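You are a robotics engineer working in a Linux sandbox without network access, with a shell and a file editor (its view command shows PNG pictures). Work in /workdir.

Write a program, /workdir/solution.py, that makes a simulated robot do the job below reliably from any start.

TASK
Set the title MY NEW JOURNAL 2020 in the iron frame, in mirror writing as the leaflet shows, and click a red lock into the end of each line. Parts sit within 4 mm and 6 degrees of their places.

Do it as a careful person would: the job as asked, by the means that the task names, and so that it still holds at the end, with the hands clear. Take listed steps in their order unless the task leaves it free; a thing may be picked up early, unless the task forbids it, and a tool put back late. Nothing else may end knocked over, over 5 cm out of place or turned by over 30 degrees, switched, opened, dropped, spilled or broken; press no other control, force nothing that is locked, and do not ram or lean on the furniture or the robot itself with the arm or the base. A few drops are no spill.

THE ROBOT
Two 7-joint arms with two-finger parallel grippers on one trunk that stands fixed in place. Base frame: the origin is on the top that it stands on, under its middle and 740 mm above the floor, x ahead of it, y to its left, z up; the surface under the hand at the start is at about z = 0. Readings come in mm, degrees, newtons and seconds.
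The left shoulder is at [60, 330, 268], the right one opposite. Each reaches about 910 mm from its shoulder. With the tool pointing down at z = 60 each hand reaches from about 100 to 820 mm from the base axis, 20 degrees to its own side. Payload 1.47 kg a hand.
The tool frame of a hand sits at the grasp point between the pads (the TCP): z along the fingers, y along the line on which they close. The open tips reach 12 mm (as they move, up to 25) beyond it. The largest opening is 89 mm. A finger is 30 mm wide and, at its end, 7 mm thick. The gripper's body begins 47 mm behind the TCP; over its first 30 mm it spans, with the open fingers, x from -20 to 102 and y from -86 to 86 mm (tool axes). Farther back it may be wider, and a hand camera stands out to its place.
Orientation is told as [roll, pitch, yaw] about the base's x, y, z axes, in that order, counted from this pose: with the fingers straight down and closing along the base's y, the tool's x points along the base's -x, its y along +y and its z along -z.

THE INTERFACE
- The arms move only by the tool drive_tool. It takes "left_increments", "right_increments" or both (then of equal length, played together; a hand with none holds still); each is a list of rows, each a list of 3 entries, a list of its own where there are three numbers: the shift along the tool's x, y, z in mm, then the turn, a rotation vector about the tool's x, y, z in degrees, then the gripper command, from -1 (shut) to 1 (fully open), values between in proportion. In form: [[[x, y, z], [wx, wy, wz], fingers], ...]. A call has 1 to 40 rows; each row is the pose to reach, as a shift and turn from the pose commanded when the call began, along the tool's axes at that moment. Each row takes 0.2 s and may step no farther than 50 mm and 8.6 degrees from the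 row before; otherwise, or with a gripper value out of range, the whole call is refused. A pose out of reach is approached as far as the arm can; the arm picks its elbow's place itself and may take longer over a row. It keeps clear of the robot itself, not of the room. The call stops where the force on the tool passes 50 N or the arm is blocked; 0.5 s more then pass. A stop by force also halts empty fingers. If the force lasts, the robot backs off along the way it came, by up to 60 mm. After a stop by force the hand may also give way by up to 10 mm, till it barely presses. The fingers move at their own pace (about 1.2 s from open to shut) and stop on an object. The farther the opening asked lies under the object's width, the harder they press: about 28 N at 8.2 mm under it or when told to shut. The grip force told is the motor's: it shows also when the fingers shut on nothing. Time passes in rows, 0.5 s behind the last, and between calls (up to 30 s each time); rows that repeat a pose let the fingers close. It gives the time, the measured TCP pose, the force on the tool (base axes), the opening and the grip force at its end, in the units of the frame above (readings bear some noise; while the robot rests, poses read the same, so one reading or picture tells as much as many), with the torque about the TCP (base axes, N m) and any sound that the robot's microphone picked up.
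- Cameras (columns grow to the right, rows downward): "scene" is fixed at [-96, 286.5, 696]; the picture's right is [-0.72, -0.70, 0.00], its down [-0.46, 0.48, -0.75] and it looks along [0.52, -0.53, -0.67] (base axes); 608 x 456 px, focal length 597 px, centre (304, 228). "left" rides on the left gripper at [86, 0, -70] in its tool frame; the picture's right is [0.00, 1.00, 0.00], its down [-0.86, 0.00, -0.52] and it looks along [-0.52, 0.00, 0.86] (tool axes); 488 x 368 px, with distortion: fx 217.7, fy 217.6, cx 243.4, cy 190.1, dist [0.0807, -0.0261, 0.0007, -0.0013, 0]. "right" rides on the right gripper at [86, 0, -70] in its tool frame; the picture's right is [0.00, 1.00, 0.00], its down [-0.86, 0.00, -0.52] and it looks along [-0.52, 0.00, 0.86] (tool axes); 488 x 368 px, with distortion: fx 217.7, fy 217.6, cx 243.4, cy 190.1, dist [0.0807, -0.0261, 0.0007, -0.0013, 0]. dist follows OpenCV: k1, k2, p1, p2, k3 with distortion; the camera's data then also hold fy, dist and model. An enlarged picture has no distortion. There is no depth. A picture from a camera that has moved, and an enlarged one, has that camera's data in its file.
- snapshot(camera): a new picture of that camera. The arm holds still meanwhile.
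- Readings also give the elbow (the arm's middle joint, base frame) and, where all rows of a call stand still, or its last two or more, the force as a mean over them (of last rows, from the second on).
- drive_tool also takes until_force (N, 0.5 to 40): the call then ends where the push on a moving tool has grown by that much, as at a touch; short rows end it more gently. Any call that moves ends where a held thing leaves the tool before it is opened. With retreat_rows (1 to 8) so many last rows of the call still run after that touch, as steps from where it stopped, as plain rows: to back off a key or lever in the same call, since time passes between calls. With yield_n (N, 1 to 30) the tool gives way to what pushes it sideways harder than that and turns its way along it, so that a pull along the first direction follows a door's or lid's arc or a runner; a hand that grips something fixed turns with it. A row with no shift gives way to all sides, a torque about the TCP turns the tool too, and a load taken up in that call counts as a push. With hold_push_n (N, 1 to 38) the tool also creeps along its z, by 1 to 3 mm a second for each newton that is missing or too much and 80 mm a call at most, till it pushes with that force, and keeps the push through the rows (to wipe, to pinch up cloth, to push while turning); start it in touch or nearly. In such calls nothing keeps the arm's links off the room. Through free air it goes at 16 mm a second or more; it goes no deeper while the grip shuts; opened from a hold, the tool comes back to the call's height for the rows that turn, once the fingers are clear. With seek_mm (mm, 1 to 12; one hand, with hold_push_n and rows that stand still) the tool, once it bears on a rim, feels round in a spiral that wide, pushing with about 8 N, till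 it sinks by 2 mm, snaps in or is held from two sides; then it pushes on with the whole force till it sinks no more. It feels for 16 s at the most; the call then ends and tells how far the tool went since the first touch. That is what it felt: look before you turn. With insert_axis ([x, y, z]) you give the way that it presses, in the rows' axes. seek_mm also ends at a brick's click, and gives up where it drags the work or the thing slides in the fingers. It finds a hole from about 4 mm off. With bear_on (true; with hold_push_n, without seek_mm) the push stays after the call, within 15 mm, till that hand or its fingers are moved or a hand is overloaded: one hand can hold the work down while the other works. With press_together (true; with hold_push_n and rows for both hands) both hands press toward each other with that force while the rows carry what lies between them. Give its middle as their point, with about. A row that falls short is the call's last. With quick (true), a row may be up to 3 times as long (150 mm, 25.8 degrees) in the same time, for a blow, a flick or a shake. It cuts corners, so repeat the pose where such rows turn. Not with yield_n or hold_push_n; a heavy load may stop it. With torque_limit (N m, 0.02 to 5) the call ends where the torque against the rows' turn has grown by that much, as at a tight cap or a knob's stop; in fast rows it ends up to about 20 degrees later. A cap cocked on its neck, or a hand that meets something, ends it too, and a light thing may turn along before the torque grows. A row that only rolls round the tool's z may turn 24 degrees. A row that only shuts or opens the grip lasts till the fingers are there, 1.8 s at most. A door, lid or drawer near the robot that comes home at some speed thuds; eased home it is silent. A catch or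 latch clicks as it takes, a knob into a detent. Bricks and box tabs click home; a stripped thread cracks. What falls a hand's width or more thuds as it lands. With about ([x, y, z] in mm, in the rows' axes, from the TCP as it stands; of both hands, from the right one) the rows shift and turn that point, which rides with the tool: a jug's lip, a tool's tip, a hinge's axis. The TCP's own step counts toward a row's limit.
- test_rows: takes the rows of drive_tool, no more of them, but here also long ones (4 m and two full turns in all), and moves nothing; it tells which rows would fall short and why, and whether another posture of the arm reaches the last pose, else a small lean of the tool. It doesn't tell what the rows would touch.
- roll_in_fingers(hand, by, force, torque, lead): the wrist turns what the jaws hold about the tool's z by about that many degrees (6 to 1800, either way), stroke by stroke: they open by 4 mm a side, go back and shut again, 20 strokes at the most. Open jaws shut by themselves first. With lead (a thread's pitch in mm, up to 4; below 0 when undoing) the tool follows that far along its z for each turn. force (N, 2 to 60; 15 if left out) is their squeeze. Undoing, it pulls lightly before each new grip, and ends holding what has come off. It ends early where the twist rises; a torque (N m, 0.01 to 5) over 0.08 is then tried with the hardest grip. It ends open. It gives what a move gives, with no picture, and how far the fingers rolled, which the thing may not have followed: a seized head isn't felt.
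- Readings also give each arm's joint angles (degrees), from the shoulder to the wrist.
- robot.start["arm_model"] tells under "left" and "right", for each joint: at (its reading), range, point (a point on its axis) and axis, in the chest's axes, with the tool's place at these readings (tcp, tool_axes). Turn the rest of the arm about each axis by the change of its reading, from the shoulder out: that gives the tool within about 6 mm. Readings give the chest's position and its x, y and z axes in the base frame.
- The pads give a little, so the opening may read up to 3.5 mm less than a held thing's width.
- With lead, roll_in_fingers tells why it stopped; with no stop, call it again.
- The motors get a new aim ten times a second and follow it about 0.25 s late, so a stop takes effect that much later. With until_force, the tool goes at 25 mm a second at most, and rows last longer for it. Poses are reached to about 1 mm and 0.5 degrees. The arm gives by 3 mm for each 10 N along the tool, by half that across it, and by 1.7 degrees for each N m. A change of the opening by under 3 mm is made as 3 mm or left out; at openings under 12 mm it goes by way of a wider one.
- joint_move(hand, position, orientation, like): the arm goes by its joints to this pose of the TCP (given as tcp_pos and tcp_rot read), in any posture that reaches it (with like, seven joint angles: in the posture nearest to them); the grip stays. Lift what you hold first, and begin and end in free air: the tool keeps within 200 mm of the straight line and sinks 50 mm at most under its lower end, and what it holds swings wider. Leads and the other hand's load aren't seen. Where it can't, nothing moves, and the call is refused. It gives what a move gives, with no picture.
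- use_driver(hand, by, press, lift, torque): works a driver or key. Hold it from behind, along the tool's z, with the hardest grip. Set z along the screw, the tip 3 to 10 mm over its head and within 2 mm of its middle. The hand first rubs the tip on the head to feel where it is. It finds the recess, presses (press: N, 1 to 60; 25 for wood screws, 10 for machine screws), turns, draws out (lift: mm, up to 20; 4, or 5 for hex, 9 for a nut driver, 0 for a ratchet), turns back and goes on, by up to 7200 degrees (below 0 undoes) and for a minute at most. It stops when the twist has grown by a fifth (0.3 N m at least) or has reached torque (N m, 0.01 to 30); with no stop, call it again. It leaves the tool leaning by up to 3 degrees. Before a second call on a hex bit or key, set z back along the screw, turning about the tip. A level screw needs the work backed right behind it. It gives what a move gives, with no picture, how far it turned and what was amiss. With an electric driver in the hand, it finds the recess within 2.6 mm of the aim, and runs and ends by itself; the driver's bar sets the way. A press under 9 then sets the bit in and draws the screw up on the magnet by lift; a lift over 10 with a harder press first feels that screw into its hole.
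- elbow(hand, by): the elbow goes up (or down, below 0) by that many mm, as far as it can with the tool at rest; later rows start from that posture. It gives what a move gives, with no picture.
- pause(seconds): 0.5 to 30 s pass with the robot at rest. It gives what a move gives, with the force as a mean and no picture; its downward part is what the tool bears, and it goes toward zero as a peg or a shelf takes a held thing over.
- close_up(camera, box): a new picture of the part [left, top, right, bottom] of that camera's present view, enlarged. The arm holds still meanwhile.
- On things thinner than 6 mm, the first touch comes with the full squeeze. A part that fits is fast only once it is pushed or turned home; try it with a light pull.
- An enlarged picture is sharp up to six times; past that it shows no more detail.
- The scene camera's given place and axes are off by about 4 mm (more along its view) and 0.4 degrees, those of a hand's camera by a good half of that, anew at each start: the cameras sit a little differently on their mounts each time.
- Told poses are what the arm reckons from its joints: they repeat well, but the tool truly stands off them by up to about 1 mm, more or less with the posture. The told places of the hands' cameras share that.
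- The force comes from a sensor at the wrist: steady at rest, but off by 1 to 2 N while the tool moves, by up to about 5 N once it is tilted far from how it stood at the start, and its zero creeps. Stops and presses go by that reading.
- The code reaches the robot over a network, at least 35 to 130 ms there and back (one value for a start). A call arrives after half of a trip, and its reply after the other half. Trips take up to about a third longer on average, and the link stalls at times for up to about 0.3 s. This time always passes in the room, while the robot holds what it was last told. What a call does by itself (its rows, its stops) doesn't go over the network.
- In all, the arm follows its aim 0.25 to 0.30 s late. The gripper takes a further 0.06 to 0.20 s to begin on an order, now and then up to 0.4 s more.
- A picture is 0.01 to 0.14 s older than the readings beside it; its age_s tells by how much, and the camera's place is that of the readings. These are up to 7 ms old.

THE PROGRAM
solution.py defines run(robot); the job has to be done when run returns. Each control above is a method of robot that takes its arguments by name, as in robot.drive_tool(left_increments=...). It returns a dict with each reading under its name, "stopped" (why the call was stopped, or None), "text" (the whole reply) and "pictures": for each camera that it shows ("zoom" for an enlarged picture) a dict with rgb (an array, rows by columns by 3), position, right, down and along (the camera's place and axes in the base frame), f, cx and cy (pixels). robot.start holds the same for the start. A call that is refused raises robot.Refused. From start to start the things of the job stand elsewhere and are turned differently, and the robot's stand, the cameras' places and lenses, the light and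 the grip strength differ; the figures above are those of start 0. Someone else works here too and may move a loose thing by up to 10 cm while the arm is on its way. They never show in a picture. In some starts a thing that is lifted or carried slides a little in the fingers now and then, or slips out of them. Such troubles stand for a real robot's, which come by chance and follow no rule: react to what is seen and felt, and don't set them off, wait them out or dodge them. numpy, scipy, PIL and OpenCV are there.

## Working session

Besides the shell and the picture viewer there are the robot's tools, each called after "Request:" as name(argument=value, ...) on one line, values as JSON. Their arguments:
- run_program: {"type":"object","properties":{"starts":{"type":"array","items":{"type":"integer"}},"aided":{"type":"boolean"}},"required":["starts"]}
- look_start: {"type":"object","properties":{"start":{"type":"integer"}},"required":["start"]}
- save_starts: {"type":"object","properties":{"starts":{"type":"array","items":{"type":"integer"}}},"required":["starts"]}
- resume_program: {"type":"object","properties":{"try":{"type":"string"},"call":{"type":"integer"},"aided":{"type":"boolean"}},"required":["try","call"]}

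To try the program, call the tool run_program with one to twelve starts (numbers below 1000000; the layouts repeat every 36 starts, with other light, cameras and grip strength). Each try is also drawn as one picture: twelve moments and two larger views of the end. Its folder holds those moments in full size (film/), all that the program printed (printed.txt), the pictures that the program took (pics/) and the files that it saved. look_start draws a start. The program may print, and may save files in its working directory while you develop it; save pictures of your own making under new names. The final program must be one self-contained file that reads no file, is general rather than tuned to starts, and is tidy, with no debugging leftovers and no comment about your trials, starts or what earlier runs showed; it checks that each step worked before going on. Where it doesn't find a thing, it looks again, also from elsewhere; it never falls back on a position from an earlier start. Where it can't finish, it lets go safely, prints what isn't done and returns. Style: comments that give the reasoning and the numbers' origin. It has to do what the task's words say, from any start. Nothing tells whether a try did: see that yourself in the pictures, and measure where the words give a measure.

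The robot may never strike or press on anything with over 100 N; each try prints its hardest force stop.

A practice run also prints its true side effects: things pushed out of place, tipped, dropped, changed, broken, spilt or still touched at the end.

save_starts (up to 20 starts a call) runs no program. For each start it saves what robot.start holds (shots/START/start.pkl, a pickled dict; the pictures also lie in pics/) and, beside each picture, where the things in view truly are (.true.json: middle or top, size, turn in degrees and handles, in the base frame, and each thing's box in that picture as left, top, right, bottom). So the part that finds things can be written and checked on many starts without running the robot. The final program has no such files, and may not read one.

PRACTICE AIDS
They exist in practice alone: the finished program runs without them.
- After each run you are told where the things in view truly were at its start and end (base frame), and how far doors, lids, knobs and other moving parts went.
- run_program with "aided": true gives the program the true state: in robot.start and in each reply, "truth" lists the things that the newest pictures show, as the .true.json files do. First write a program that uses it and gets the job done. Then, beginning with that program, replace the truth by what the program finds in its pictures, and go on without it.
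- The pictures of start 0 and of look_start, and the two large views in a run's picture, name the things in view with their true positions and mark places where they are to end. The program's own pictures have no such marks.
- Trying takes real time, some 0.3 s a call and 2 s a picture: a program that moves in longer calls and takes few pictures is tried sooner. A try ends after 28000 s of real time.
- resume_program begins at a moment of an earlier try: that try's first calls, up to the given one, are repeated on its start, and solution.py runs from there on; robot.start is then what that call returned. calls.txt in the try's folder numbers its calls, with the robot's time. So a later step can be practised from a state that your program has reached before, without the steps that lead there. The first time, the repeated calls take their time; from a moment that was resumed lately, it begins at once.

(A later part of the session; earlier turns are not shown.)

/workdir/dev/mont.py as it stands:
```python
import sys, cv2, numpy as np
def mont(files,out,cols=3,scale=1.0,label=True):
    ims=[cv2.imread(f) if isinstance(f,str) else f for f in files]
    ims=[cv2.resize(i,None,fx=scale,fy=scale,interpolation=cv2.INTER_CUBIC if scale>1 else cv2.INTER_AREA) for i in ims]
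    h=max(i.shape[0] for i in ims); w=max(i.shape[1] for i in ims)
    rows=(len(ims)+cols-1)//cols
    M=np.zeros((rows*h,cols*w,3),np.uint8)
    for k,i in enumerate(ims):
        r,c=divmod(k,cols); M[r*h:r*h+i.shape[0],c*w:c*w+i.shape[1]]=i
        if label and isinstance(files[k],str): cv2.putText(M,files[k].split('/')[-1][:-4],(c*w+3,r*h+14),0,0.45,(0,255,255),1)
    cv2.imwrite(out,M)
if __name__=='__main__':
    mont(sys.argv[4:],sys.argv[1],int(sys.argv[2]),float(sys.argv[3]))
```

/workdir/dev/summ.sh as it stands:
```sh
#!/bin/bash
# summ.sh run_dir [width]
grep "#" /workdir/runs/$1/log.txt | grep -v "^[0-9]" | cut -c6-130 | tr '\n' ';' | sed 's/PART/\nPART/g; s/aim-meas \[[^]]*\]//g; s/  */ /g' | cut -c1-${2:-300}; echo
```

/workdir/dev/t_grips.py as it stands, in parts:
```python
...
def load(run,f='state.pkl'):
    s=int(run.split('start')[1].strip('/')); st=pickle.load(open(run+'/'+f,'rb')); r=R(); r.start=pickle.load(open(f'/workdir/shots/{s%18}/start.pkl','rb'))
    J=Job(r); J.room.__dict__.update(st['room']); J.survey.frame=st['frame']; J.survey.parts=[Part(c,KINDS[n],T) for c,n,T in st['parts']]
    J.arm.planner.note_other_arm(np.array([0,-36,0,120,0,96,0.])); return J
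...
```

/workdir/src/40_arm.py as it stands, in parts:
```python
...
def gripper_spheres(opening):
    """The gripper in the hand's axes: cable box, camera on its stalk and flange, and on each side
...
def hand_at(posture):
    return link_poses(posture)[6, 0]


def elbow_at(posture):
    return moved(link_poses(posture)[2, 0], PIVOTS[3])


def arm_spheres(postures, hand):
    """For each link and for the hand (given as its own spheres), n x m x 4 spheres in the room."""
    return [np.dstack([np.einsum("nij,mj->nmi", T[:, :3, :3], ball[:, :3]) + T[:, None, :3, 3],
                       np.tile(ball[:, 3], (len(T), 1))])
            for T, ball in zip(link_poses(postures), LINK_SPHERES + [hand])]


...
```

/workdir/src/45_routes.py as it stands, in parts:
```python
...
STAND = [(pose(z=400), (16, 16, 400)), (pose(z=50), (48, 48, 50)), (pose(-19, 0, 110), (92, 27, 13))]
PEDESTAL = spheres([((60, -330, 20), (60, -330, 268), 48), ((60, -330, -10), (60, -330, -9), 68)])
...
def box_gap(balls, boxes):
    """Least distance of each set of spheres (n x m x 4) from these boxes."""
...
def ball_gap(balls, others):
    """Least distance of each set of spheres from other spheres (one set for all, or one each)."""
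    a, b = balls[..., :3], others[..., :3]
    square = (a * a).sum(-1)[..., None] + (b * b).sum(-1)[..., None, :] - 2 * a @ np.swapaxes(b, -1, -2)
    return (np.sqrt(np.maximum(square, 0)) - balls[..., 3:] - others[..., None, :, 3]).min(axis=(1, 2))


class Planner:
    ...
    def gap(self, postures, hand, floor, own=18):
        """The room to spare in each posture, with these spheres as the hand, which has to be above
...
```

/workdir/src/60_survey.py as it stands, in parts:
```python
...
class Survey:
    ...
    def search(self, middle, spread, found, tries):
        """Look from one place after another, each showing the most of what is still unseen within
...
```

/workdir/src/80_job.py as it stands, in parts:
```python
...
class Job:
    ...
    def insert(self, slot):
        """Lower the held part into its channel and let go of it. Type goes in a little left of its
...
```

Request:
run_program(starts=[38,41,43,44,45,48])

```text
start 38: the program ran to its end; ended at 196 s after 143 calls; force stops 0; side effects: none; picture: runs/023_start38/film.png
truly, at the start (base frame, mm): iron type frame middle [325.0, -120.0, 9.0], turned -90.0 degrees; letter m block middle [228.0, -342.0, 12.0], turned -78.0 degrees; star block middle [267.0, -432.0, 12.0], turned -113.0 degrees; letter n block middle [440.0, -22.0, 12.0], turned -133.0 degrees; letter e block middle [328.0, 39.0, 12.0], turned -101.0 degrees; letter w block middle [490.0, -383.0, 12.0], turned 120.0 degrees; letter j block middle [198.0, -83.0, 12.0], turned -169.0 degrees; letter o block middle [237.0, 131.0, 12.0], turned -26.0 degrees; letter u block middle [264.0, -275.0, 12.0], turned -26.0 degrees; letter r block middle [438.0, -164.0, 12.0], turned 58.0 degrees; letter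 n block middle [432.0, 176.0, 12.0], turned -58.0 degrees; letter a block middle [434.0, -385.0, 12.0], turned 7.0 degrees; letter l block middle [332.0, -263.0, 12.0], turned -110.0 degrees; figure two block middle [208.0, -212.0, 12.0], turned 109.0 degrees; figure nought block middle [391.0, -301.0, 12.0], turned 106.0 degrees; figure two block middle [212.0, -150.0, 12.0], turned 16.0 degrees
truly, at the end (base frame, mm): iron type frame middle [325.0, -120.0, 9.0], turned -90.0 degrees; letter m block middle [372.0, -183.0, 20.0], turned -90.0 degrees; letter y block middle [45.0, -96.0, 12.0], turned -138.0 degrees; star block middle [267.0, -429.0, 12.0], turned -116.0 degrees; letter n block middle [440.0, -22.0, 12.0], turned -133.0 degrees; letter e block middle [328.0, 39.0, 12.0], turned -101.0 degrees; letter w block middle [490.0, -383.0, 12.0], turned 120.0 degrees; letter j block middle [198.0, -83.0, 12.0], turned -169.0 degrees; letter o block middle [237.0, 131.0, 12.0], turned -26.0 degrees; letter u block middle [264.0, -275.0, 12.0], turned -26.0 degrees; letter r block middle [438.0, -164.0, 12.0], turned 58.0 degrees; letter n block middle [432.0, 176.0, 12.0], turned -58.0 degrees; letter a block middle [434.0, -385.0, 12.0], turned 7.0 degrees; letter l block middle [332.0, -263.0, 12.0], turned -110.0 degrees; figure two block middle [208.0, -212.0, 12.0], turned 109.0 degrees; figure nought block middle [391.0, -301.0, 12.0], turned 106.0 degrees
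TROUBLE M 77 it is no longer where it was seen
TROUBLE M 101 it has been moved
# FAILED stopped (right hand): the arm was blocked (forearm on something outside); the commanded pose is now the measured one 133
calls 143 real 171 s cpu 32

start 41: the program ran to its end; ended at 683 s after 480 calls; force stops 0; side effects: none; picture: runs/023_start41/film.png
truly, at the start (base frame, mm): iron type frame middle [375.0, -470.0, 9.0], turned -90.0 degrees; letter m block middle [247.0, -236.0, 12.0], turned 103.0 degrees; letter y block middle [338.0, -303.0, 12.0], turned 176.0 degrees; star block middle [462.0, -764.0, 12.0], turned 22.0 degrees; letter n block middle [405.0, -173.0, 12.0], turned -40.0 degrees; letter e block middle [490.0, -392.0, 12.0], turned 95.0 degrees; letter w block middle [195.0, -538.0, 12.0], turned 92.0 degrees; letter j block middle [427.0, -272.0, 12.0], turned 11.0 degrees; letter o block middle [198.0, -598.0, 12.0], turned -35.0 degrees; letter u block middle [292.0, -634.0, 12.0], turned 76.0 degrees; letter r block middle [338.0, -230.0, 12.0], turned -4.0 degrees; letter n block middle [350.0, -615.0, 12.0], turned 113.0 degrees; letter a block middle [260.0, -508.0, 12.0], turned 47.0 degrees; letter l block middle [219.0, -436.0, 12.0], turned -56.0 degrees; figure two block middle [122.0, -598.0, 12.0], turned 56.0 degrees; figure nought block middle [486.0, -695.0, 12.0], turned 35.0 degrees
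truly, at the end (base frame, mm): iron type frame middle [375.0, -470.0, 9.0], turned -90.0 degrees; letter m block middle [422.0, -533.0, 20.0], turned -90.0 degrees; letter y block middle [338.0, -303.0, 12.0], turned 176.0 degrees; star block middle [462.0, -764.0, 12.0], turned 22.0 degrees; letter n block middle [405.0, -173.0, 12.0], turned -40.0 degrees; letter e block middle [511.0, -390.0, 12.0], turned 94.0 degrees; letter w block middle [195.0, -538.0, 12.0], turned 92.0 degrees; letter j block middle [427.0, -272.0, 12.0], turned 11.0 degrees; letter o block middle [475.0, -389.0, 11.0], turned -128.0 degrees; letter u block middle [292.0, -634.0, 12.0], turned 76.0 degrees; letter r block middle [320.0, -235.0, 12.0], turned -177.0 degrees; letter n block middle [356.0, -668.0, 12.0], turned 108.0 degrees; letter a block middle [260.0, -508.0, 12.0], turned 47.0 degrees; letter l block middle [365.0, -625.0, 12.0], turned -66.0 degrees; figure two block middle [122.0, -598.0, 12.0], turned 56.0 degrees; figure nought block middle [486.0, -695.0, 12.0], turned 35.0 degrees
R table drop at call 140 held at 207
TROUBLE L 312 it has slid in the fingers
L table drop at call 224 held at 329
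 = self.robot.close_up(camera=self.side, box=np.r_[middle - half, middle + half].tolist())["pictures"]
               ~~~~~~~~~~~~~~~~~~~^^^^^^^^^^^^^^^^^^^^^^^^^^^^^^^^^^^^^^^^^^^^^^^^^^^^^^^^^^^^^^^^^^^^
  File "solution.py", line 1899, in f
    if s.n>s.cap or time.time()-s.t0>1500: raise RuntimeError('cap')
                                           ^^^^^^^^^^^^^^^^^^^^^^^^^
RuntimeError: cap

calls 481 real 568 s cpu 139

start 43: the program ran to its end; ended at 613 s after 392 calls; force stops 0; side effects: none; picture: runs/023_start43/film.png
truly, at the start (base frame, mm): iron type frame middle [344.0, -129.0, 9.0], turned -89.0 degrees; letter m block middle [216.0, -135.0, 12.0], turned -55.0 degrees; letter y block middle [431.0, -264.0, 12.0], turned -4.0 degrees; star block middle [339.0, -357.0, 12.0], turned 84.0 degrees; letter n block middle [527.0, 156.0, 12.0], turned -145.0 degrees; letter e block middle [212.0, 5.0, 12.0], turned -81.0 degrees; letter w block middle [158.0, 28.0, 12.0], turned -138.0 degrees; letter j block middle [203.0, 137.0, 12.0], turned 111.0 degrees; letter o block middle [108.0, -71.0, 12.0], turned 65.0 degrees; letter u block middle [429.0, -319.0, 12.0], turned -152.0 degrees; letter r block middle [463.0, 39.0, 12.0], turned -43.0 degrees; letter n block middle [432.0, 130.0, 12.0], turned -40.0 degrees; letter a block middle [212.0, -276.0, 12.0], turned -15.0 degrees; figure two block middle [152.0, -191.0, 12.0], turned -151.0 degrees; figure nought block middle [433.0, -413.0, 12.0], turned 20.0 degrees; figure two block middle [162.0, -25.0, 12.0], turned -127.0 degrees
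truly, at the end (base frame, mm): iron type frame middle [344.0, -129.0, 9.0], turned -89.0 degrees; letter m block middle [392.0, -192.0, 20.0], turned -88.0 degrees; letter y block middle [431.0, -264.0, 12.0], turned -4.0 degrees; star block middle [339.0, -357.0, 12.0], turned 84.0 degrees; letter n block middle [527.0, 156.0, 12.0], turned -145.0 degrees; letter e block middle [212.0, 5.0, 12.0], turned -81.0 degrees; letter w block middle [158.0, 28.0, 12.0], turned -138.0 degrees; letter j block middle [203.0, 137.0, 12.0], turned 111.0 degrees; letter o block middle [108.0, -71.0, 12.0], turned 65.0 degrees; letter u block middle [429.0, -319.0, 12.0], turned -152.0 degrees; letter r block middle [463.0, 39.0, 12.0], turned -43.0 degrees; letter n block middle [215.0, -99.0, 12.0], turned 88.0 degrees; letter a block middle [212.0, -276.0, 12.0], turned -15.0 degrees; letter l block middle [171.0, -459.0, 12.0], turned -81.0 degrees; figure two block middle [152.0, -191.0, 12.0], turned -151.0 degrees; figure two block middle [162.0, -25.0, 12.0], turned -127.0 degrees
TROUBLE N 132 it is no longer where it was seen
N frame drop at call 86 held at 204
# frame drop at call 222 held at 313
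# frame drop at call 315 held at 383
calls 392 real 454 s cpu 75

start 44: the program ran to its end; ended at 702 s after 480 calls; force stops 0; side effects: none; picture: runs/023_start44/film.png
truly, at the start (base frame, mm): iron type frame middle [351.0, -148.0, 9.0], turned -92.0 degrees; letter m block middle [109.0, -122.0, 12.0], turned 17.0 degrees; letter y block middle [474.0, -134.0, 12.0], turned 111.0 degrees; star block middle [143.0, -196.0, 12.0], turned -138.0 degrees; letter n block middle [353.0, -10.0, 12.0], turned 4.0 degrees; letter e block middle [498.0, 154.0, 12.0], turned -176.0 degrees; letter w block middle [412.0, -454.0, 12.0], turned -15.0 degrees; letter j block middle [237.0, 21.0, 12.0], turned -46.0 degrees; letter o block middle [200.0, -179.0, 12.0], turned -13.0 degrees; letter u block middle [261.0, -452.0, 12.0], turned -155.0 degrees; letter r block middle [380.0, 89.0, 12.0], turned 15.0 degrees; letter n block middle [104.0, 36.0, 12.0], turned -42.0 degrees; letter a block middle [399.0, -291.0, 12.0], turned -142.0 degrees; letter l block middle [143.0, -66.0, 12.0], turned 8.0 degrees; figure two block middle [180.0, -343.0, 12.0], turned -130.0 degrees; figure nought block middle [429.0, -390.0, 12.0], turned 142.0 degrees
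truly, at the end (base frame, mm): iron type frame middle [351.0, -148.0, 9.0], turned -92.0 degrees; letter m block middle [395.0, -213.0, 20.0], turned -92.0 degrees; letter y block middle [474.0, -134.0, 12.0], turned 111.0 degrees; letter e block middle [498.0, 154.0, 12.0], turned -176.0 degrees; letter w block middle [412.0, -454.0, 12.0], turned -15.0 degrees; letter u block middle [261.0, -452.0, 12.0], turned -155.0 degrees; letter r block middle [380.0, 89.0, 12.0], turned 15.0 degrees; letter n block middle [104.0, 36.0, 12.0], turned -42.0 degrees; letter a block middle [413.0, -275.0, 12.0], turned -140.0 degrees; letter l block middle [143.0, -66.0, 12.0], turned 8.0 degrees; figure two block middle [425.0, 35.0, 12.0], turned 17.0 degrees; figure nought block middle [429.0, -390.0, 12.0], turned 142.0 degrees; figure two block middle [290.0, 94.0, 12.0], turned -133.0 degrees; figure nought block middle [352.0, -469.0, 12.0], turned -86.0 degrees; red line lock middle [155.0, 109.0, 8.0], turned -111.0 degrees; red line lock middle [390.0, -287.0, 10.0], turned 29.0 degrees
2 frame drop at call 92 held at 194
# table drop at call 211 held at 255
 = self.robot.close_up(camera=self.side, box=np.r_[middle - half, middle + half].tolist())["pictures"]
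               ~~~~~~~~~~~~~~~~~~~^^^^^^^^^^^^^^^^^^^^^^^^^^^^^^^^^^^^^^^^^^^^^^^^^^^^^^^^^^^^^^^^^^^^
  File "solution.py", line 1899, in f
    if s.n>s.cap or time.time()-s.t0>1500: raise RuntimeError('cap')
                                           ^^^^^^^^^^^^^^^^^^^^^^^^^
RuntimeError: cap

calls 481 real 509 s cpu 81

start 45: the program ran to its end; ended at 638 s after 429 calls; force stops 0; side effects: none; picture: runs/023_start45/film.png
truly, at the start (base frame, mm): iron type frame middle [341.0, -129.0, 9.0], turned -90.0 degrees; letter m block middle [398.0, 184.0, 12.0], turned -11.0 degrees; letter y block middle [216.0, 29.0, 12.0], turned -112.0 degrees; star block middle [263.0, -402.0, 12.0], turned -160.0 degrees; letter n block middle [311.0, 56.0, 12.0], turned -143.0 degrees; letter e block middle [183.0, -69.0, 12.0], turned -170.0 degrees; letter w block middle [193.0, -408.0, 12.0], turned -139.0 degrees; letter j block middle [183.0, -263.0, 12.0], turned -1.0 degrees; letter o block middle [116.0, -60.0, 12.0], turned -175.0 degrees; letter u block middle [443.0, -309.0, 12.0], turned 72.0 degrees; letter r block middle [235.0, 136.0, 12.0], turned 105.0 degrees; letter n block middle [392.0, 124.0, 12.0], turned 100.0 degrees; letter a block middle [513.0, -363.0, 12.0], turned 0.0 degrees; letter l block middle [334.0, -388.0, 12.0], turned 0.0 degrees; figure two block middle [455.0, -426.0, 12.0], turned -96.0 degrees; figure nought block middle [343.0, -305.0, 12.0], turned 136.0 degrees
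truly, at the end (base frame, mm): iron type frame middle [341.0, -129.0, 9.0], turned -90.0 degrees; letter m block middle [388.0, -193.0, 20.0], turned -90.0 degrees; letter y block middle [216.0, 29.0, 12.0], turned -112.0 degrees; star block middle [263.0, -402.0, 12.0], turned -160.0 degrees; letter n block middle [311.0, 56.0, 12.0], turned -143.0 degrees; letter e block middle [183.0, -69.0, 12.0], turned -170.0 degrees; letter w block middle [193.0, -408.0, 12.0], turned -139.0 degrees; letter j block middle [183.0, -263.0, 12.0], turned -1.0 degrees; letter o block middle [116.0, -60.0, 12.0], turned -175.0 degrees; letter u block middle [443.0, -309.0, 12.0], turned 72.0 degrees; letter a block middle [513.0, -363.0, 12.0], turned 0.0 degrees; letter l block middle [170.0, 95.0, 12.0], turned -83.0 degrees; figure two block middle [455.0, -426.0, 12.0], turned -96.0 degrees; figure nought block middle [343.0, -305.0, 12.0], turned 136.0 degrees; figure nought block middle [69.0, -178.0, 12.0], turned 150.0 degrees; red line lock middle [364.0, 20.0, 10.0], turned 27.0 degrees
# frame drop at call 124 held at 268
L frame drop at call 285 held at 356
L table drop at call 359 held at 420
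calls 429 real 469 s cpu 72

start 48: the program ran to its end; ended at 558 s after 370 calls; force stops 0; side effects: none; picture: runs/023_start48/film.png
truly, at the start (base frame, mm): iron type frame middle [416.0, -360.0, 9.0], turned -87.0 degrees; letter m block middle [439.0, -83.0, 12.0], turned 84.0 degrees; letter y block middle [275.0, -343.0, 12.0], turned -1.0 degrees; star block middle [342.0, -629.0, 12.0], turned -178.0 degrees; letter n block middle [178.0, -254.0, 12.0], turned -81.0 degrees; letter e block middle [504.0, -111.0, 12.0], turned -48.0 degrees; letter w block middle [221.0, -473.0, 12.0], turned 49.0 degrees; letter j block middle [470.0, -160.0, 12.0], turned 142.0 degrees; letter o block middle [320.0, -124.0, 12.0], turned 133.0 degrees; letter u block middle [431.0, -578.0, 12.0], turned -16.0 degrees; letter r block middle [250.0, -95.0, 12.0], turned 7.0 degrees; letter n block middle [398.0, -520.0, 12.0], turned 18.0 degrees; letter a block middle [483.0, -501.0, 12.0], turned -88.0 degrees; letter l block middle [497.0, -605.0, 12.0], turned -74.0 degrees; figure two block middle [116.0, -430.0, 12.0], turned 39.0 degrees; figure nought block middle [262.0, -670.0, 12.0], turned -91.0 degrees
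truly, at the end (base frame, mm): iron type frame middle [416.0, -360.0, 9.0], turned -87.0 degrees; letter m block middle [466.0, -421.0, 20.0], turned -87.0 degrees; letter y block middle [275.0, -343.0, 12.0], turned -1.0 degrees; star block middle [342.0, -629.0, 12.0], turned -178.0 degrees; letter n block middle [178.0, -254.0, 12.0], turned -81.0 degrees; letter e block middle [504.0, -111.0, 12.0], turned -48.0 degrees; letter w block middle [221.0, -473.0, 12.0], turned 49.0 degrees; letter j block middle [470.0, -160.0, 12.0], turned 142.0 degrees; letter o block middle [320.0, -124.0, 12.0], turned 133.0 degrees; letter u block middle [431.0, -578.0, 12.0], turned -16.0 degrees; letter r block middle [250.0, -95.0, 12.0], turned 7.0 degrees; letter n block middle [398.0, -520.0, 12.0], turned 18.0 degrees; letter a block middle [483.0, -501.0, 12.0], turned -88.0 degrees; letter l block middle [497.0, -605.0, 12.0], turned -74.0 degrees; figure two block middle [155.0, -595.0, 12.0], turned -25.0 degrees; figure nought block middle [395.0, -130.0, 12.0], turned -101.0 degrees
0 frame drop at call 90 held at 189
2 table drop at call 207 held at 287
2 table drop at call 305 held at 361
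calls 370 real 456 s cpu 89
```

```bash
cd /workdir; for s in 38 41 44; do dev/summ.sh 023_start$s 1500 | tail -n +2 | sed 's/fallen \[\(([^)]*)\), \(([^)]*)\)[^]]*\]/fallen \1\2/g'; done; grep -B6 -A2 "STOP stopped" runs/023_start38/log.txt | cut -c1-200
```

```text
PART #;refit 0.9;

PART R;refit 0.87;stray 0.26 [ 357. -239. 9.];stray 0.31 [ 361. -237. 9.];stray 0.38 [ 359. -237. 9.];stray 0.43 [ 357. -235. 9.];stray 0.41 [ 359. -237. 9.];box 0.68 150;fallen (1.5, 0.7)(1.49, 0.69) [ 359. -237. 9.] [ 353.2 -233.2 10.7] [-1. ;refit 0.85;held 0.64 [ 0.4 -0.2 0.1] [-0. -0. 0.];
PART L;refit 0.78;stray 0.17 [ 366. -591. 9.];stray 0.27 [ 364. -591. 9.];stray 0.33 [ 364. -589. 9.];stray 0.38 [ 360. -587. 9.];stray 0.34 [ 364. -589. 7.];box 0.47 150;fallen (1.39, 0.64)(0.65, 0.59) [ 364. -589. 7.] [ 358.2 -585.5 8.9] [-1.;refit 0.76;stray 0.2 [ 365. -625. 7.];stray 0.27 [ 369. -625. 7.];stray 0.34 [ 369. -625. 9.];stray 0.4 [ 367. -623. 9.];stray 0.35 [ 371. -625. 7.];box 0.79 30;fallen (1.56, 0.69)(1.55, 0.69) [ 371. -625. 7.] [ 366.9 -622.4 8.7] [-1.;refit 0.75;held 0.58 [-0.1 0. 2.2] [-0. 8. -0.];TROUBLE L it has slid in the fingers;held 0.64 [-0.7 -0.1 0.3] [-0. 1. 0.];
PART O;refit 0.84;stray 0.18 [ 469. -386. 9.];stray 0.18 [ 465. -392. 11.];stray 0.21 [ 465. -390. 9.];stray 0.29 [ 467. -392. 9.];stray 0.33 [ 465. -392. 11.];stray 0.27 [ 467. -390. 9.];box 0.38 150;stray 0.19 [ 465. -392. 11.];stray 0.22 [ 465. -390. 9.];stray 0.3 [ 467. -392. 9.];stray 0.33 [ 465. -392. 11.];stray 0.27 [ 467. -390. 9.];box 0.39 150;stray 0.14 [ 366. -128. 9.];stray 0.14 [ 366. -128. 9.];

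PART 2;refit 0.83;stray 0.53 [309. -70. 23.];stray 0.37 [309. -70. 23.];stray 0.49 [309. -70. 23.];stray 0.57 [309. -70. 25.];stray 0.63 [309. -70. 25.];stray 0.64 [309. -72. 23.];box 0.72 30;fallen (0.58, 0.58)(0.58, 0.58) [309. -72. 23.] [308.3 -69. 27.7] [-0. 0.;refit 0.78;stray 0.33 [427. 35. 13.];stray 0.44 [427. 35. 13.];stray 0.51 [427. 35. 13.];stray 0.57 [425. 35. 13.];stray 0.53 [427. 33. 9.];box 0.74 30;fallen (0.95, 0.62)(0.94, 0.62) [427. 33. 9.] [424.2 35.7 11.1] [-1. -0.;refit 0.82;refit 0.92;held 0.67 [0.7 0.3 0.4] [ 0. -0. 0.];
PART #;refit 0.87;stray 0.0 [235. 140. 1.];stray 0.31 [110. 173. 11.];stray 0.4 [112. 175. 11.];stray 0.47 [112. 175. 11.];box 0.78 30;fallen (0.75, 0.75)(0.75, 0.75) [112. 175. 11.] [112.1 175.6 8. ] [ 1. -0. ;refit 0.99;held 0.78 [-0.1 -0.3 0.1] [0. 2. 0.];
PART #;refit 0.87;stray 0.02 [ 399. -270. 33.];stray 0.0 [338. 135. 1.];stray 0.0 [370. 135. 1.];stray 0.0 [305. 145. 1.];stray 0.0 [285. 145. 1.];stray 0.0 [235. 140. 1.];stray 0.0 [415. 142. 1.];stray 0.0 [410. 222. 1.];stray 0.0 [242. 235. 1.];stray 0.0 [220. 235. 1.];stray 0.02 [ 399. -270. 33.];stray 0.02 [ 399. -270. 33.];refit 0.92;stray 0.32 [155. 108. 11.];stray 0.41 [155. 110. 11.];stray 0.46 [155. 110. 11.];stray 0.51 [155. 110. 11.];stray 0.54 [155. 110. 11.];box 0.78 30;fallen (1.67, 0.72)(1.67, 0.72) [155. 110. 11.] [155.3 110.3 8. ] [-1. -0.;stray 0.0 [235. 140. 1.];

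   # refit 0.9
128 drive t168 [146.1,-68.2,67.6] [0.3,-0.2,142.8] F[0.3,0.2,0.0] w38.9 by[-0.0,-0.7,12.0] q[69,-20,3,167,2,33,107]
129 drive t172 [146.5,-67.7,36.5] [0.2,-0.2,142.8] F[0.2,0.2,0.0] w38.9 by[-0.0,-0.0,32.0] q[69,-12,4,168,2,24,107]
130 drive t174 [146.5,-67.6,36.5] [0.2,-0.2,142.8] F[0.4,0.2,0.1] w26.1 by[0.0,0.0,-0.0] q[69,-12,4,168,2,24,107]
131 drive t175 [146.8,-67.5,80.7] [0.2,-0.2,142.8] F[0.3,0.3,-0.5] w26.1 by[0.0,0.0,-44.0] q[68,-22,4,166,3,36,107]
132 joint t177 [214.5,-73.1,85.3] [0.1,-0.2,-171.1] F[0.2,0.1,-0.7] w26.1 q[59,-18,0,162,0,36,50] dq[-2,0,2,0,1,0,-1]
133 joint t180 [230.8,-100.9,80.7] [-7.1,1.6,-158.5] F[0.1,0.0,-0.5] w26.1 q[17,-23,1,165,33,55,-63] dq[32,-1,1,4,-21,-25,82] STOP stopped (right hand): the arm was blocked (forearm on something outsi
134 drive t180 [230.8,-100.9,82.5] [-7.1,1.6,-158.5] F[0.1,0.2,-0.5] w26.1 by[0.0,-0.2,-1.6] q[50,-24,2,169,12,31,20]
135 joint t182 [208.9,-5.8,80.7] [-0.1,0.0,-158.6] F[0.4,0.2,-0.6] w26.1 q[65,-6,0,151,0,35,44] dq[-3,0,3,0,1,0,0]
```

```bash
cd /workdir; cat > dev/t_b.py <<'E'
import sys; sys.path.insert(0,'/workdir/dev')
from t_why import *
J=load('runs/023_start38','end.pkl'); P=J.arm.planner
a,b=np.array([57,-18,2,162,1,36,49.]),np.array([17,-23,1,165,33,55,-63.])
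for q in list(np.linspace(a,b,9))+[np.array([49,-24,2,169,12,30,19.])]:
    links=arm_spheres(q,gripper_spheres(26)); T=hand_at(q)
    print(q,T[:3,3],'gap',P.gap(q,gripper_spheres(26),0),'stand',[round(box_gap(l,STAND)[0]) for l in links],'self',[round(ball_gap(l,np.hstack([PEDESTAL[None],*links[:2]]))[0]) for l in links[3:]],'low',[round((l[0,:,2]-l[0,:,3]).min()) for l in links],elbow_at(q))
E
python3 dev/t_b.py; grep -n "^133\|^134" runs/023_start38/calls.txt | cut -c1-300; ls runs/023_start38/film; python3 - <<'E'
import cv2,glob,sys
sys.path.insert(0,'dev')
from mont import mont
fs=sorted(glob.glob('runs/023_start38/film/*.png'))
mont([cv2.imread(f) for f in fs[-3:-1]],'v/a.png',2,1.4)
E
```

```text
[ 57. -18.   2. 162.   1.  36.  49.] [215. -74.  84.] gap [28.] stand [250, 221, 290, 226, 185, 150, 110] self [97, 95, 139, 201] low [220, 220, 328, 510, 294, 208, 58] [  36. -363.  563.]
[ 52. -19.   2. 162.   5.  38.  35.] [225. -94.  83.] gap [22.] stand [248, 216, 288, 232, 197, 170, 128] self [97, 94, 136, 194] low [220, 220, 327, 510, 292, 206, 56] [  32. -363.  562.]
[ 47. -19.   2. 163.   9.  41.  21.] [ 233. -112.   81.] gap [17.] stand [246, 210, 286, 238, 209, 190, 138] self [97, 93, 133, 183] low [220, 220, 327, 510, 290, 204, 53] [  27. -363.  562.]
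[ 42. -20.   2. 163.  13.  43.   7.] [ 237. -129.   81.] gap [14.] stand [245, 205, 284, 243, 220, 210, 148] self [97, 92, 130, 172] low [220, 220, 326, 510, 288, 202, 52] [  22. -363.  561.]
[ 37. -20.   2. 164.  17.  46.  -7.] [ 241. -143.   81.] gap [11.] stand [243, 201, 281, 249, 232, 229, 158] self [97, 91, 127, 163] low [220, 220, 326, 510, 287, 200, 51] [  16. -361.  561.]
[ 32. -21.   1. 164.  21.  48. -21.] [ 243. -155.   83.] gap [9.] stand [242, 196, 277, 254, 243, 245, 169] self [97, 90, 123, 156] low [220, 220, 326, 509, 285, 199, 52] [  11. -359.  560.]
[ 27. -22.   1. 164.  25.  50. -35.] [ 244. -165.   85.] gap [9.] stand [241, 193, 273, 259, 253, 261, 180] self [97, 89, 120, 151] low [220, 220, 325, 509, 283, 198, 54] [   6. -356.  560.]
[ 22. -22.   1. 165.  29.  53. -49.] [ 246. -173.   88.] gap [10.] stand [240, 190, 269, 263, 262, 277, 191] self [97, 88, 117, 148] low [220, 220, 325, 509, 281, 197, 57] [   1. -353.  559.]
[ 17. -23.   1. 165.  33.  55. -63.] [ 249. -179.   93.] gap [12.] stand [239, 188, 264, 263, 268, 291, 202] self [97, 87, 114, 146] low [220, 220, 324, 509, 279, 196, 60] [  -4. -348.  558.]
[ 49. -24.   2. 169.  12.  30.  19.] [ 234. -102.   82.] gap [0.] stand [247, 212, 303, 250, 215, 183, 133] self [97, 76, 100, 175] low [220, 220, 323, 502, 277, 204, 54] [  12. -383.  557.]
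133:133 179.6 s joint_move
134:134 180.4 s drive_tool
00_0s.png
01_17s.png
02_37s.png
03_49s.png
04_62s.png
05_81s.png
06_94s.png
07_111s.png
08_128s.png
09_145s.png
10_174s.png
11_196s.png
```

View /workdir/v/a.png

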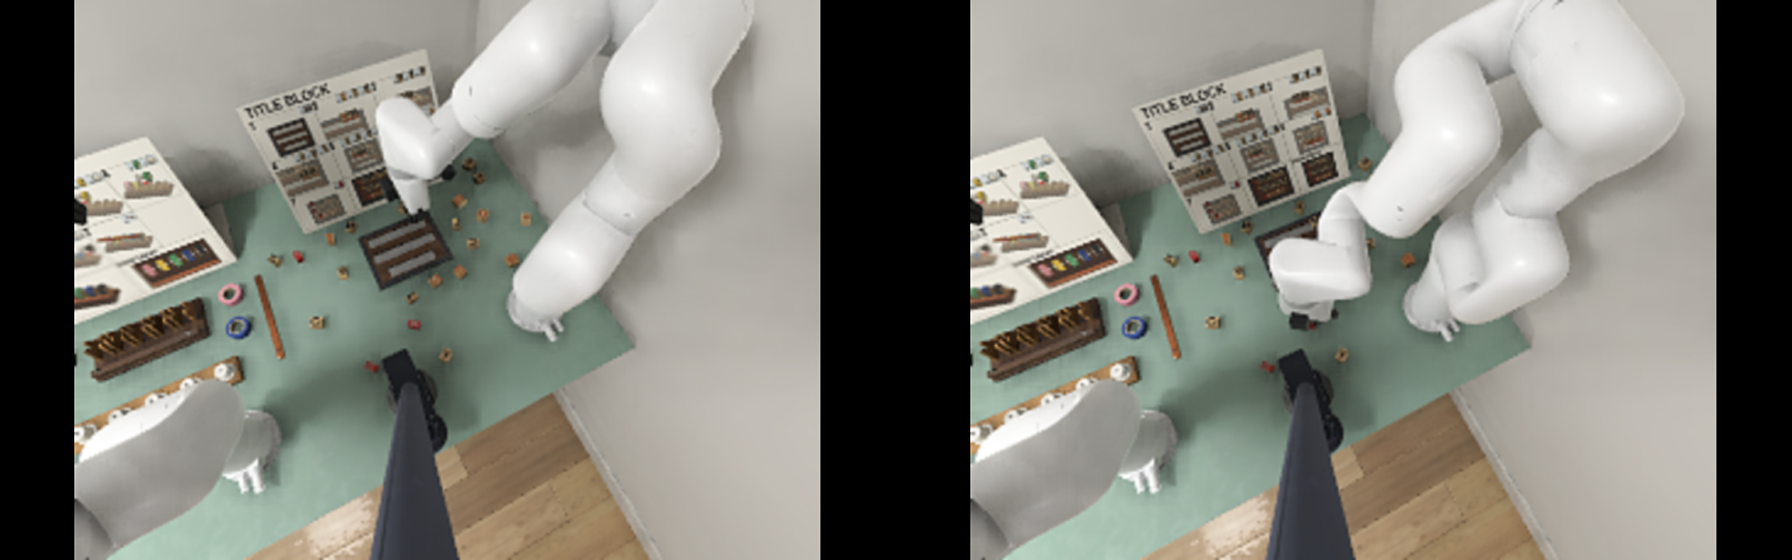

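```bash
cd /workdir; cat > dev/t_b.py <<'E'
import sys; sys.path.insert(0,'/workdir/dev')
from t_why import *
def show(J,q):
    q=np.array(q,float); out=[]
    for i,l in enumerate(arm_spheres(q,gripper_spheres(26))):
        g=l[0,:,1]-l[0,:,3]-J.room.wall+13.7; out.append('%d.%d:%.0f'%(i,g.argmin(),g.min()))
    print(q,'true wall gap by link',*out)
J=load('runs/023_start38','end.pkl'); print(J.room.wall,pickle.load(open('runs/023_start38/state.pkl','rb'))['room']['wall'], [ (r,pickle.load(open(r,'rb'))['room']['wall']) for r in glob.glob('runs/*_start2/*.pkl')])
for q in ([49,-24,2,169,12,30,19],[50,-24,2,169,12,31,20],[49.5,-19,2,162.5,7,39.5,28],[27,-22,1,164,25,50,-35]): show(J,q)
J=load('runs/019_start3','end.pkl'); print(J.room.wall)
for q in ([-133,10,106,153,-19,31,-68],[-134,12,110,154,-22,33,-65],[-137,16,117,154,-29,38,-60]): show(J,q)
# nearest approaches that were not blocked
rows=[]
for d in sorted(glob.glob('runs/01[79]*')+glob.glob('runs/02[23]*')):
    try: w=pickle.load(open(d+'/end.pkl','rb'))['room']['wall']
    except Exception: continue
    Q=[]
    for l in open(d+'/log.txt'):
        m=re.search(r' q\[([^]]*)\]',l)
        if m and 'blocked' not in l and int(l.split()[0])>3:
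            q=np.array(eval(m.group(1)),float)
            if ' joint ' in l: q=q+eval(re.search(r'dq(\[[^]]*\])',l).group(1))
            Q.append(q)
    L=arm_spheres(np.array(Q),gripper_spheres(26)); g=[(l[...,1]-l[...,3]-w+13.7).min(axis=1) for l in L]
    if min(x.min() for x in g)<45: print(d[5:],w,[round(x.min()) for x in g],Q[g[3].argmin()])
E
sed -i 's/^import sys; sys.path/import re,sys; sys.path/' dev/t_b.py; python3 dev/t_b.py
```

```text
-477.5 -477.5 [('runs/016_start2/state.pkl', np.float64(-480.0)), ('runs/016_start2/end.pkl', np.float64(-480.0)), ('runs/017_start2/state.pkl', np.float64(-477.5)), ('runs/017_start2/end.pkl', np.float64(-477.5))]
[ 49. -24.   2. 169.  12.  30.  19.] true wall gap by link 0.0:108 1.6:81 2.3:52 3.2:19 4.0:145 5.0:248 6.50:317
[ 50. -24.   2. 169.  12.  31.  20.] true wall gap by link 0.0:108 1.6:80 2.3:51 3.2:19 4.0:145 5.0:250 6.50:320
[ 50. -19.   2. 162.   7.  40.  28.] true wall gap by link 0.0:108 1.6:87 2.3:64 3.2:38 4.0:164 5.0:275 6.53:327
[ 27. -22.   1. 164.  25.  50. -35.] true wall gap by link 0.0:106 1.6:96 2.3:80 3.2:27 4.0:139 5.0:196 6.50:251
-532.5
[-133.   10.  106.  153.  -19.   31.  -68.] true wall gap by link 0.1:148 1.3:98 2.8:132 3.6:10 4.11:-8 5.0:22 6.0:19
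[-134.   12.  110.  154.  -22.   33.  -65.] true wall gap by link 0.1:147 1.3:94 2.8:128 3.6:10 4.9:4 5.0:36 6.0:40
[-137.   16.  117.  154.  -29.   38.  -60.] true wall gap by link 0.1:146 1.3:87 2.8:121 3.6:8 4.9:16 5.0:51 6.0:59
017_start10 -627.5 [255, 234, 208, 125, 42, 46, 34] [-23.   8.  -3. 144.   1.  28.  -5.]
017_start11 -530.0 [158, 117, 62, 62, 35, 65, 41] [ 73. -28.   1. 169.   1.  63.   1.]
017_start2 -477.5 [86, 40, 47, 37, 31, 54, 29] [ 41. -18.   1. 163.   1.  35. 131.]
017_start3 -532.5 [153, 127, 97, 24, 2, 29, 19] [-101.    5.   75.  154.  -11.   26.  -73.]
017_start6 -527.5 [155, 119, 71, 53, 33, 38, 28] [  42.  -27.   -2.  129.   -1.   78. -135.]
017_start7 -527.5 [155, 119, 67, 43, 35, 41, 23] [ 53. -30.   0. 171.   0.  38. -73.]
017_start8 -527.5 [151, 116, 59, 47, 39, 50, 30] [ 30. -40.  12. 155.   6.  70.  92.]
017_start9 -480.0 [108, 79, 40, 31, 28, 48, 18] [ -7.  11.   1. 131.   0.  38. -96.]
019_start10 -627.5 [234, 136, 64, 67, 42, 39, 22] [  43.  -50.  -15.  142.  -11.   88. -121.]
019_start11 -530.0 [158, 120, 71, 39, 35, 60, 33] [ 20. -48.   0. 142.   0.  86.  45.]
019_start12 -732.5 [360, 340, 302, 171, 76, 36, 18] [ -32.   25.    0.  119.    0.   36. -138.]
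019_start13 -480.0 [96, 63, 52, 41, 31, 24, 34] [ -2.   0.  -3. 156. -45.  35. -46.]
019_start14 -477.5 [103, 83, 55, 36, 32, 46, 28] [ 40. -18.   0. 156.   0.  41.  40.]
019_start15 -682.5 [310, 269, 220, 148, 73, 35, 27] [ 22. -29. -43. 137. -20.  97.  -3.]
019_start16 -627.5 [255, 190, 92, 69, 48, 52, 31] [ 62. -48.  -2. 142.  -1.  86.  46.]
019_start17 -732.5 [360, 311, 247, 164, 46, 42, 23] [-60.  10.   3. 140. -24.  50. -28.]
019_start3 -532.5 [144, 84, 88, 18, 2, 31, 20] [-143.   16.  125.  154.  -27.   40.  -61.]
019_start4 -730.0 [358, 330, 289, 155, 63, 53, 30] [ -40.   21.    0.  125.    0.   34. -148.]
022_start36 -527.5 [155, 121, 80, 44, 111, 146, 117] [ 37. -31.  -1. 172.   0.  39. 155.]
022_start37 -535.0 [142, 63, 32, 29, 34, 56, 43] [ 68. -32. -11.  93.  -6. 113.  69.]
023_start38 -477.5 [105, 74, 33, 19, 27, 45, 18] [ 50. -24.   2. 169.  12.  31.  20.]
023_start41 -830.0 [458, 384, 272, 196, 84, 25, 26] [-57.  27.  -1. 116.  31.  64.  31.]
023_start43 -527.5 [155, 118, 77, 29, 102, 134, 82] [  33.  -50.   20.  161.   17.   68. -140.]
023_start44 -530.0 [158, 118, 61, 24, 32, 40, 41] [  32.  -53.   18.  162.   15.   69. -142.]
023_start45 -477.5 [105, 75, 47, 23, 22, 53, 37] [ 40. -24.   5. 163.   4.  41.  64.]
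023_start48 -727.5 [355, 249, 127, 77, 72, 33, 15] [ 100.  -60. -113.  161.   -3.    1.  -99.]
```

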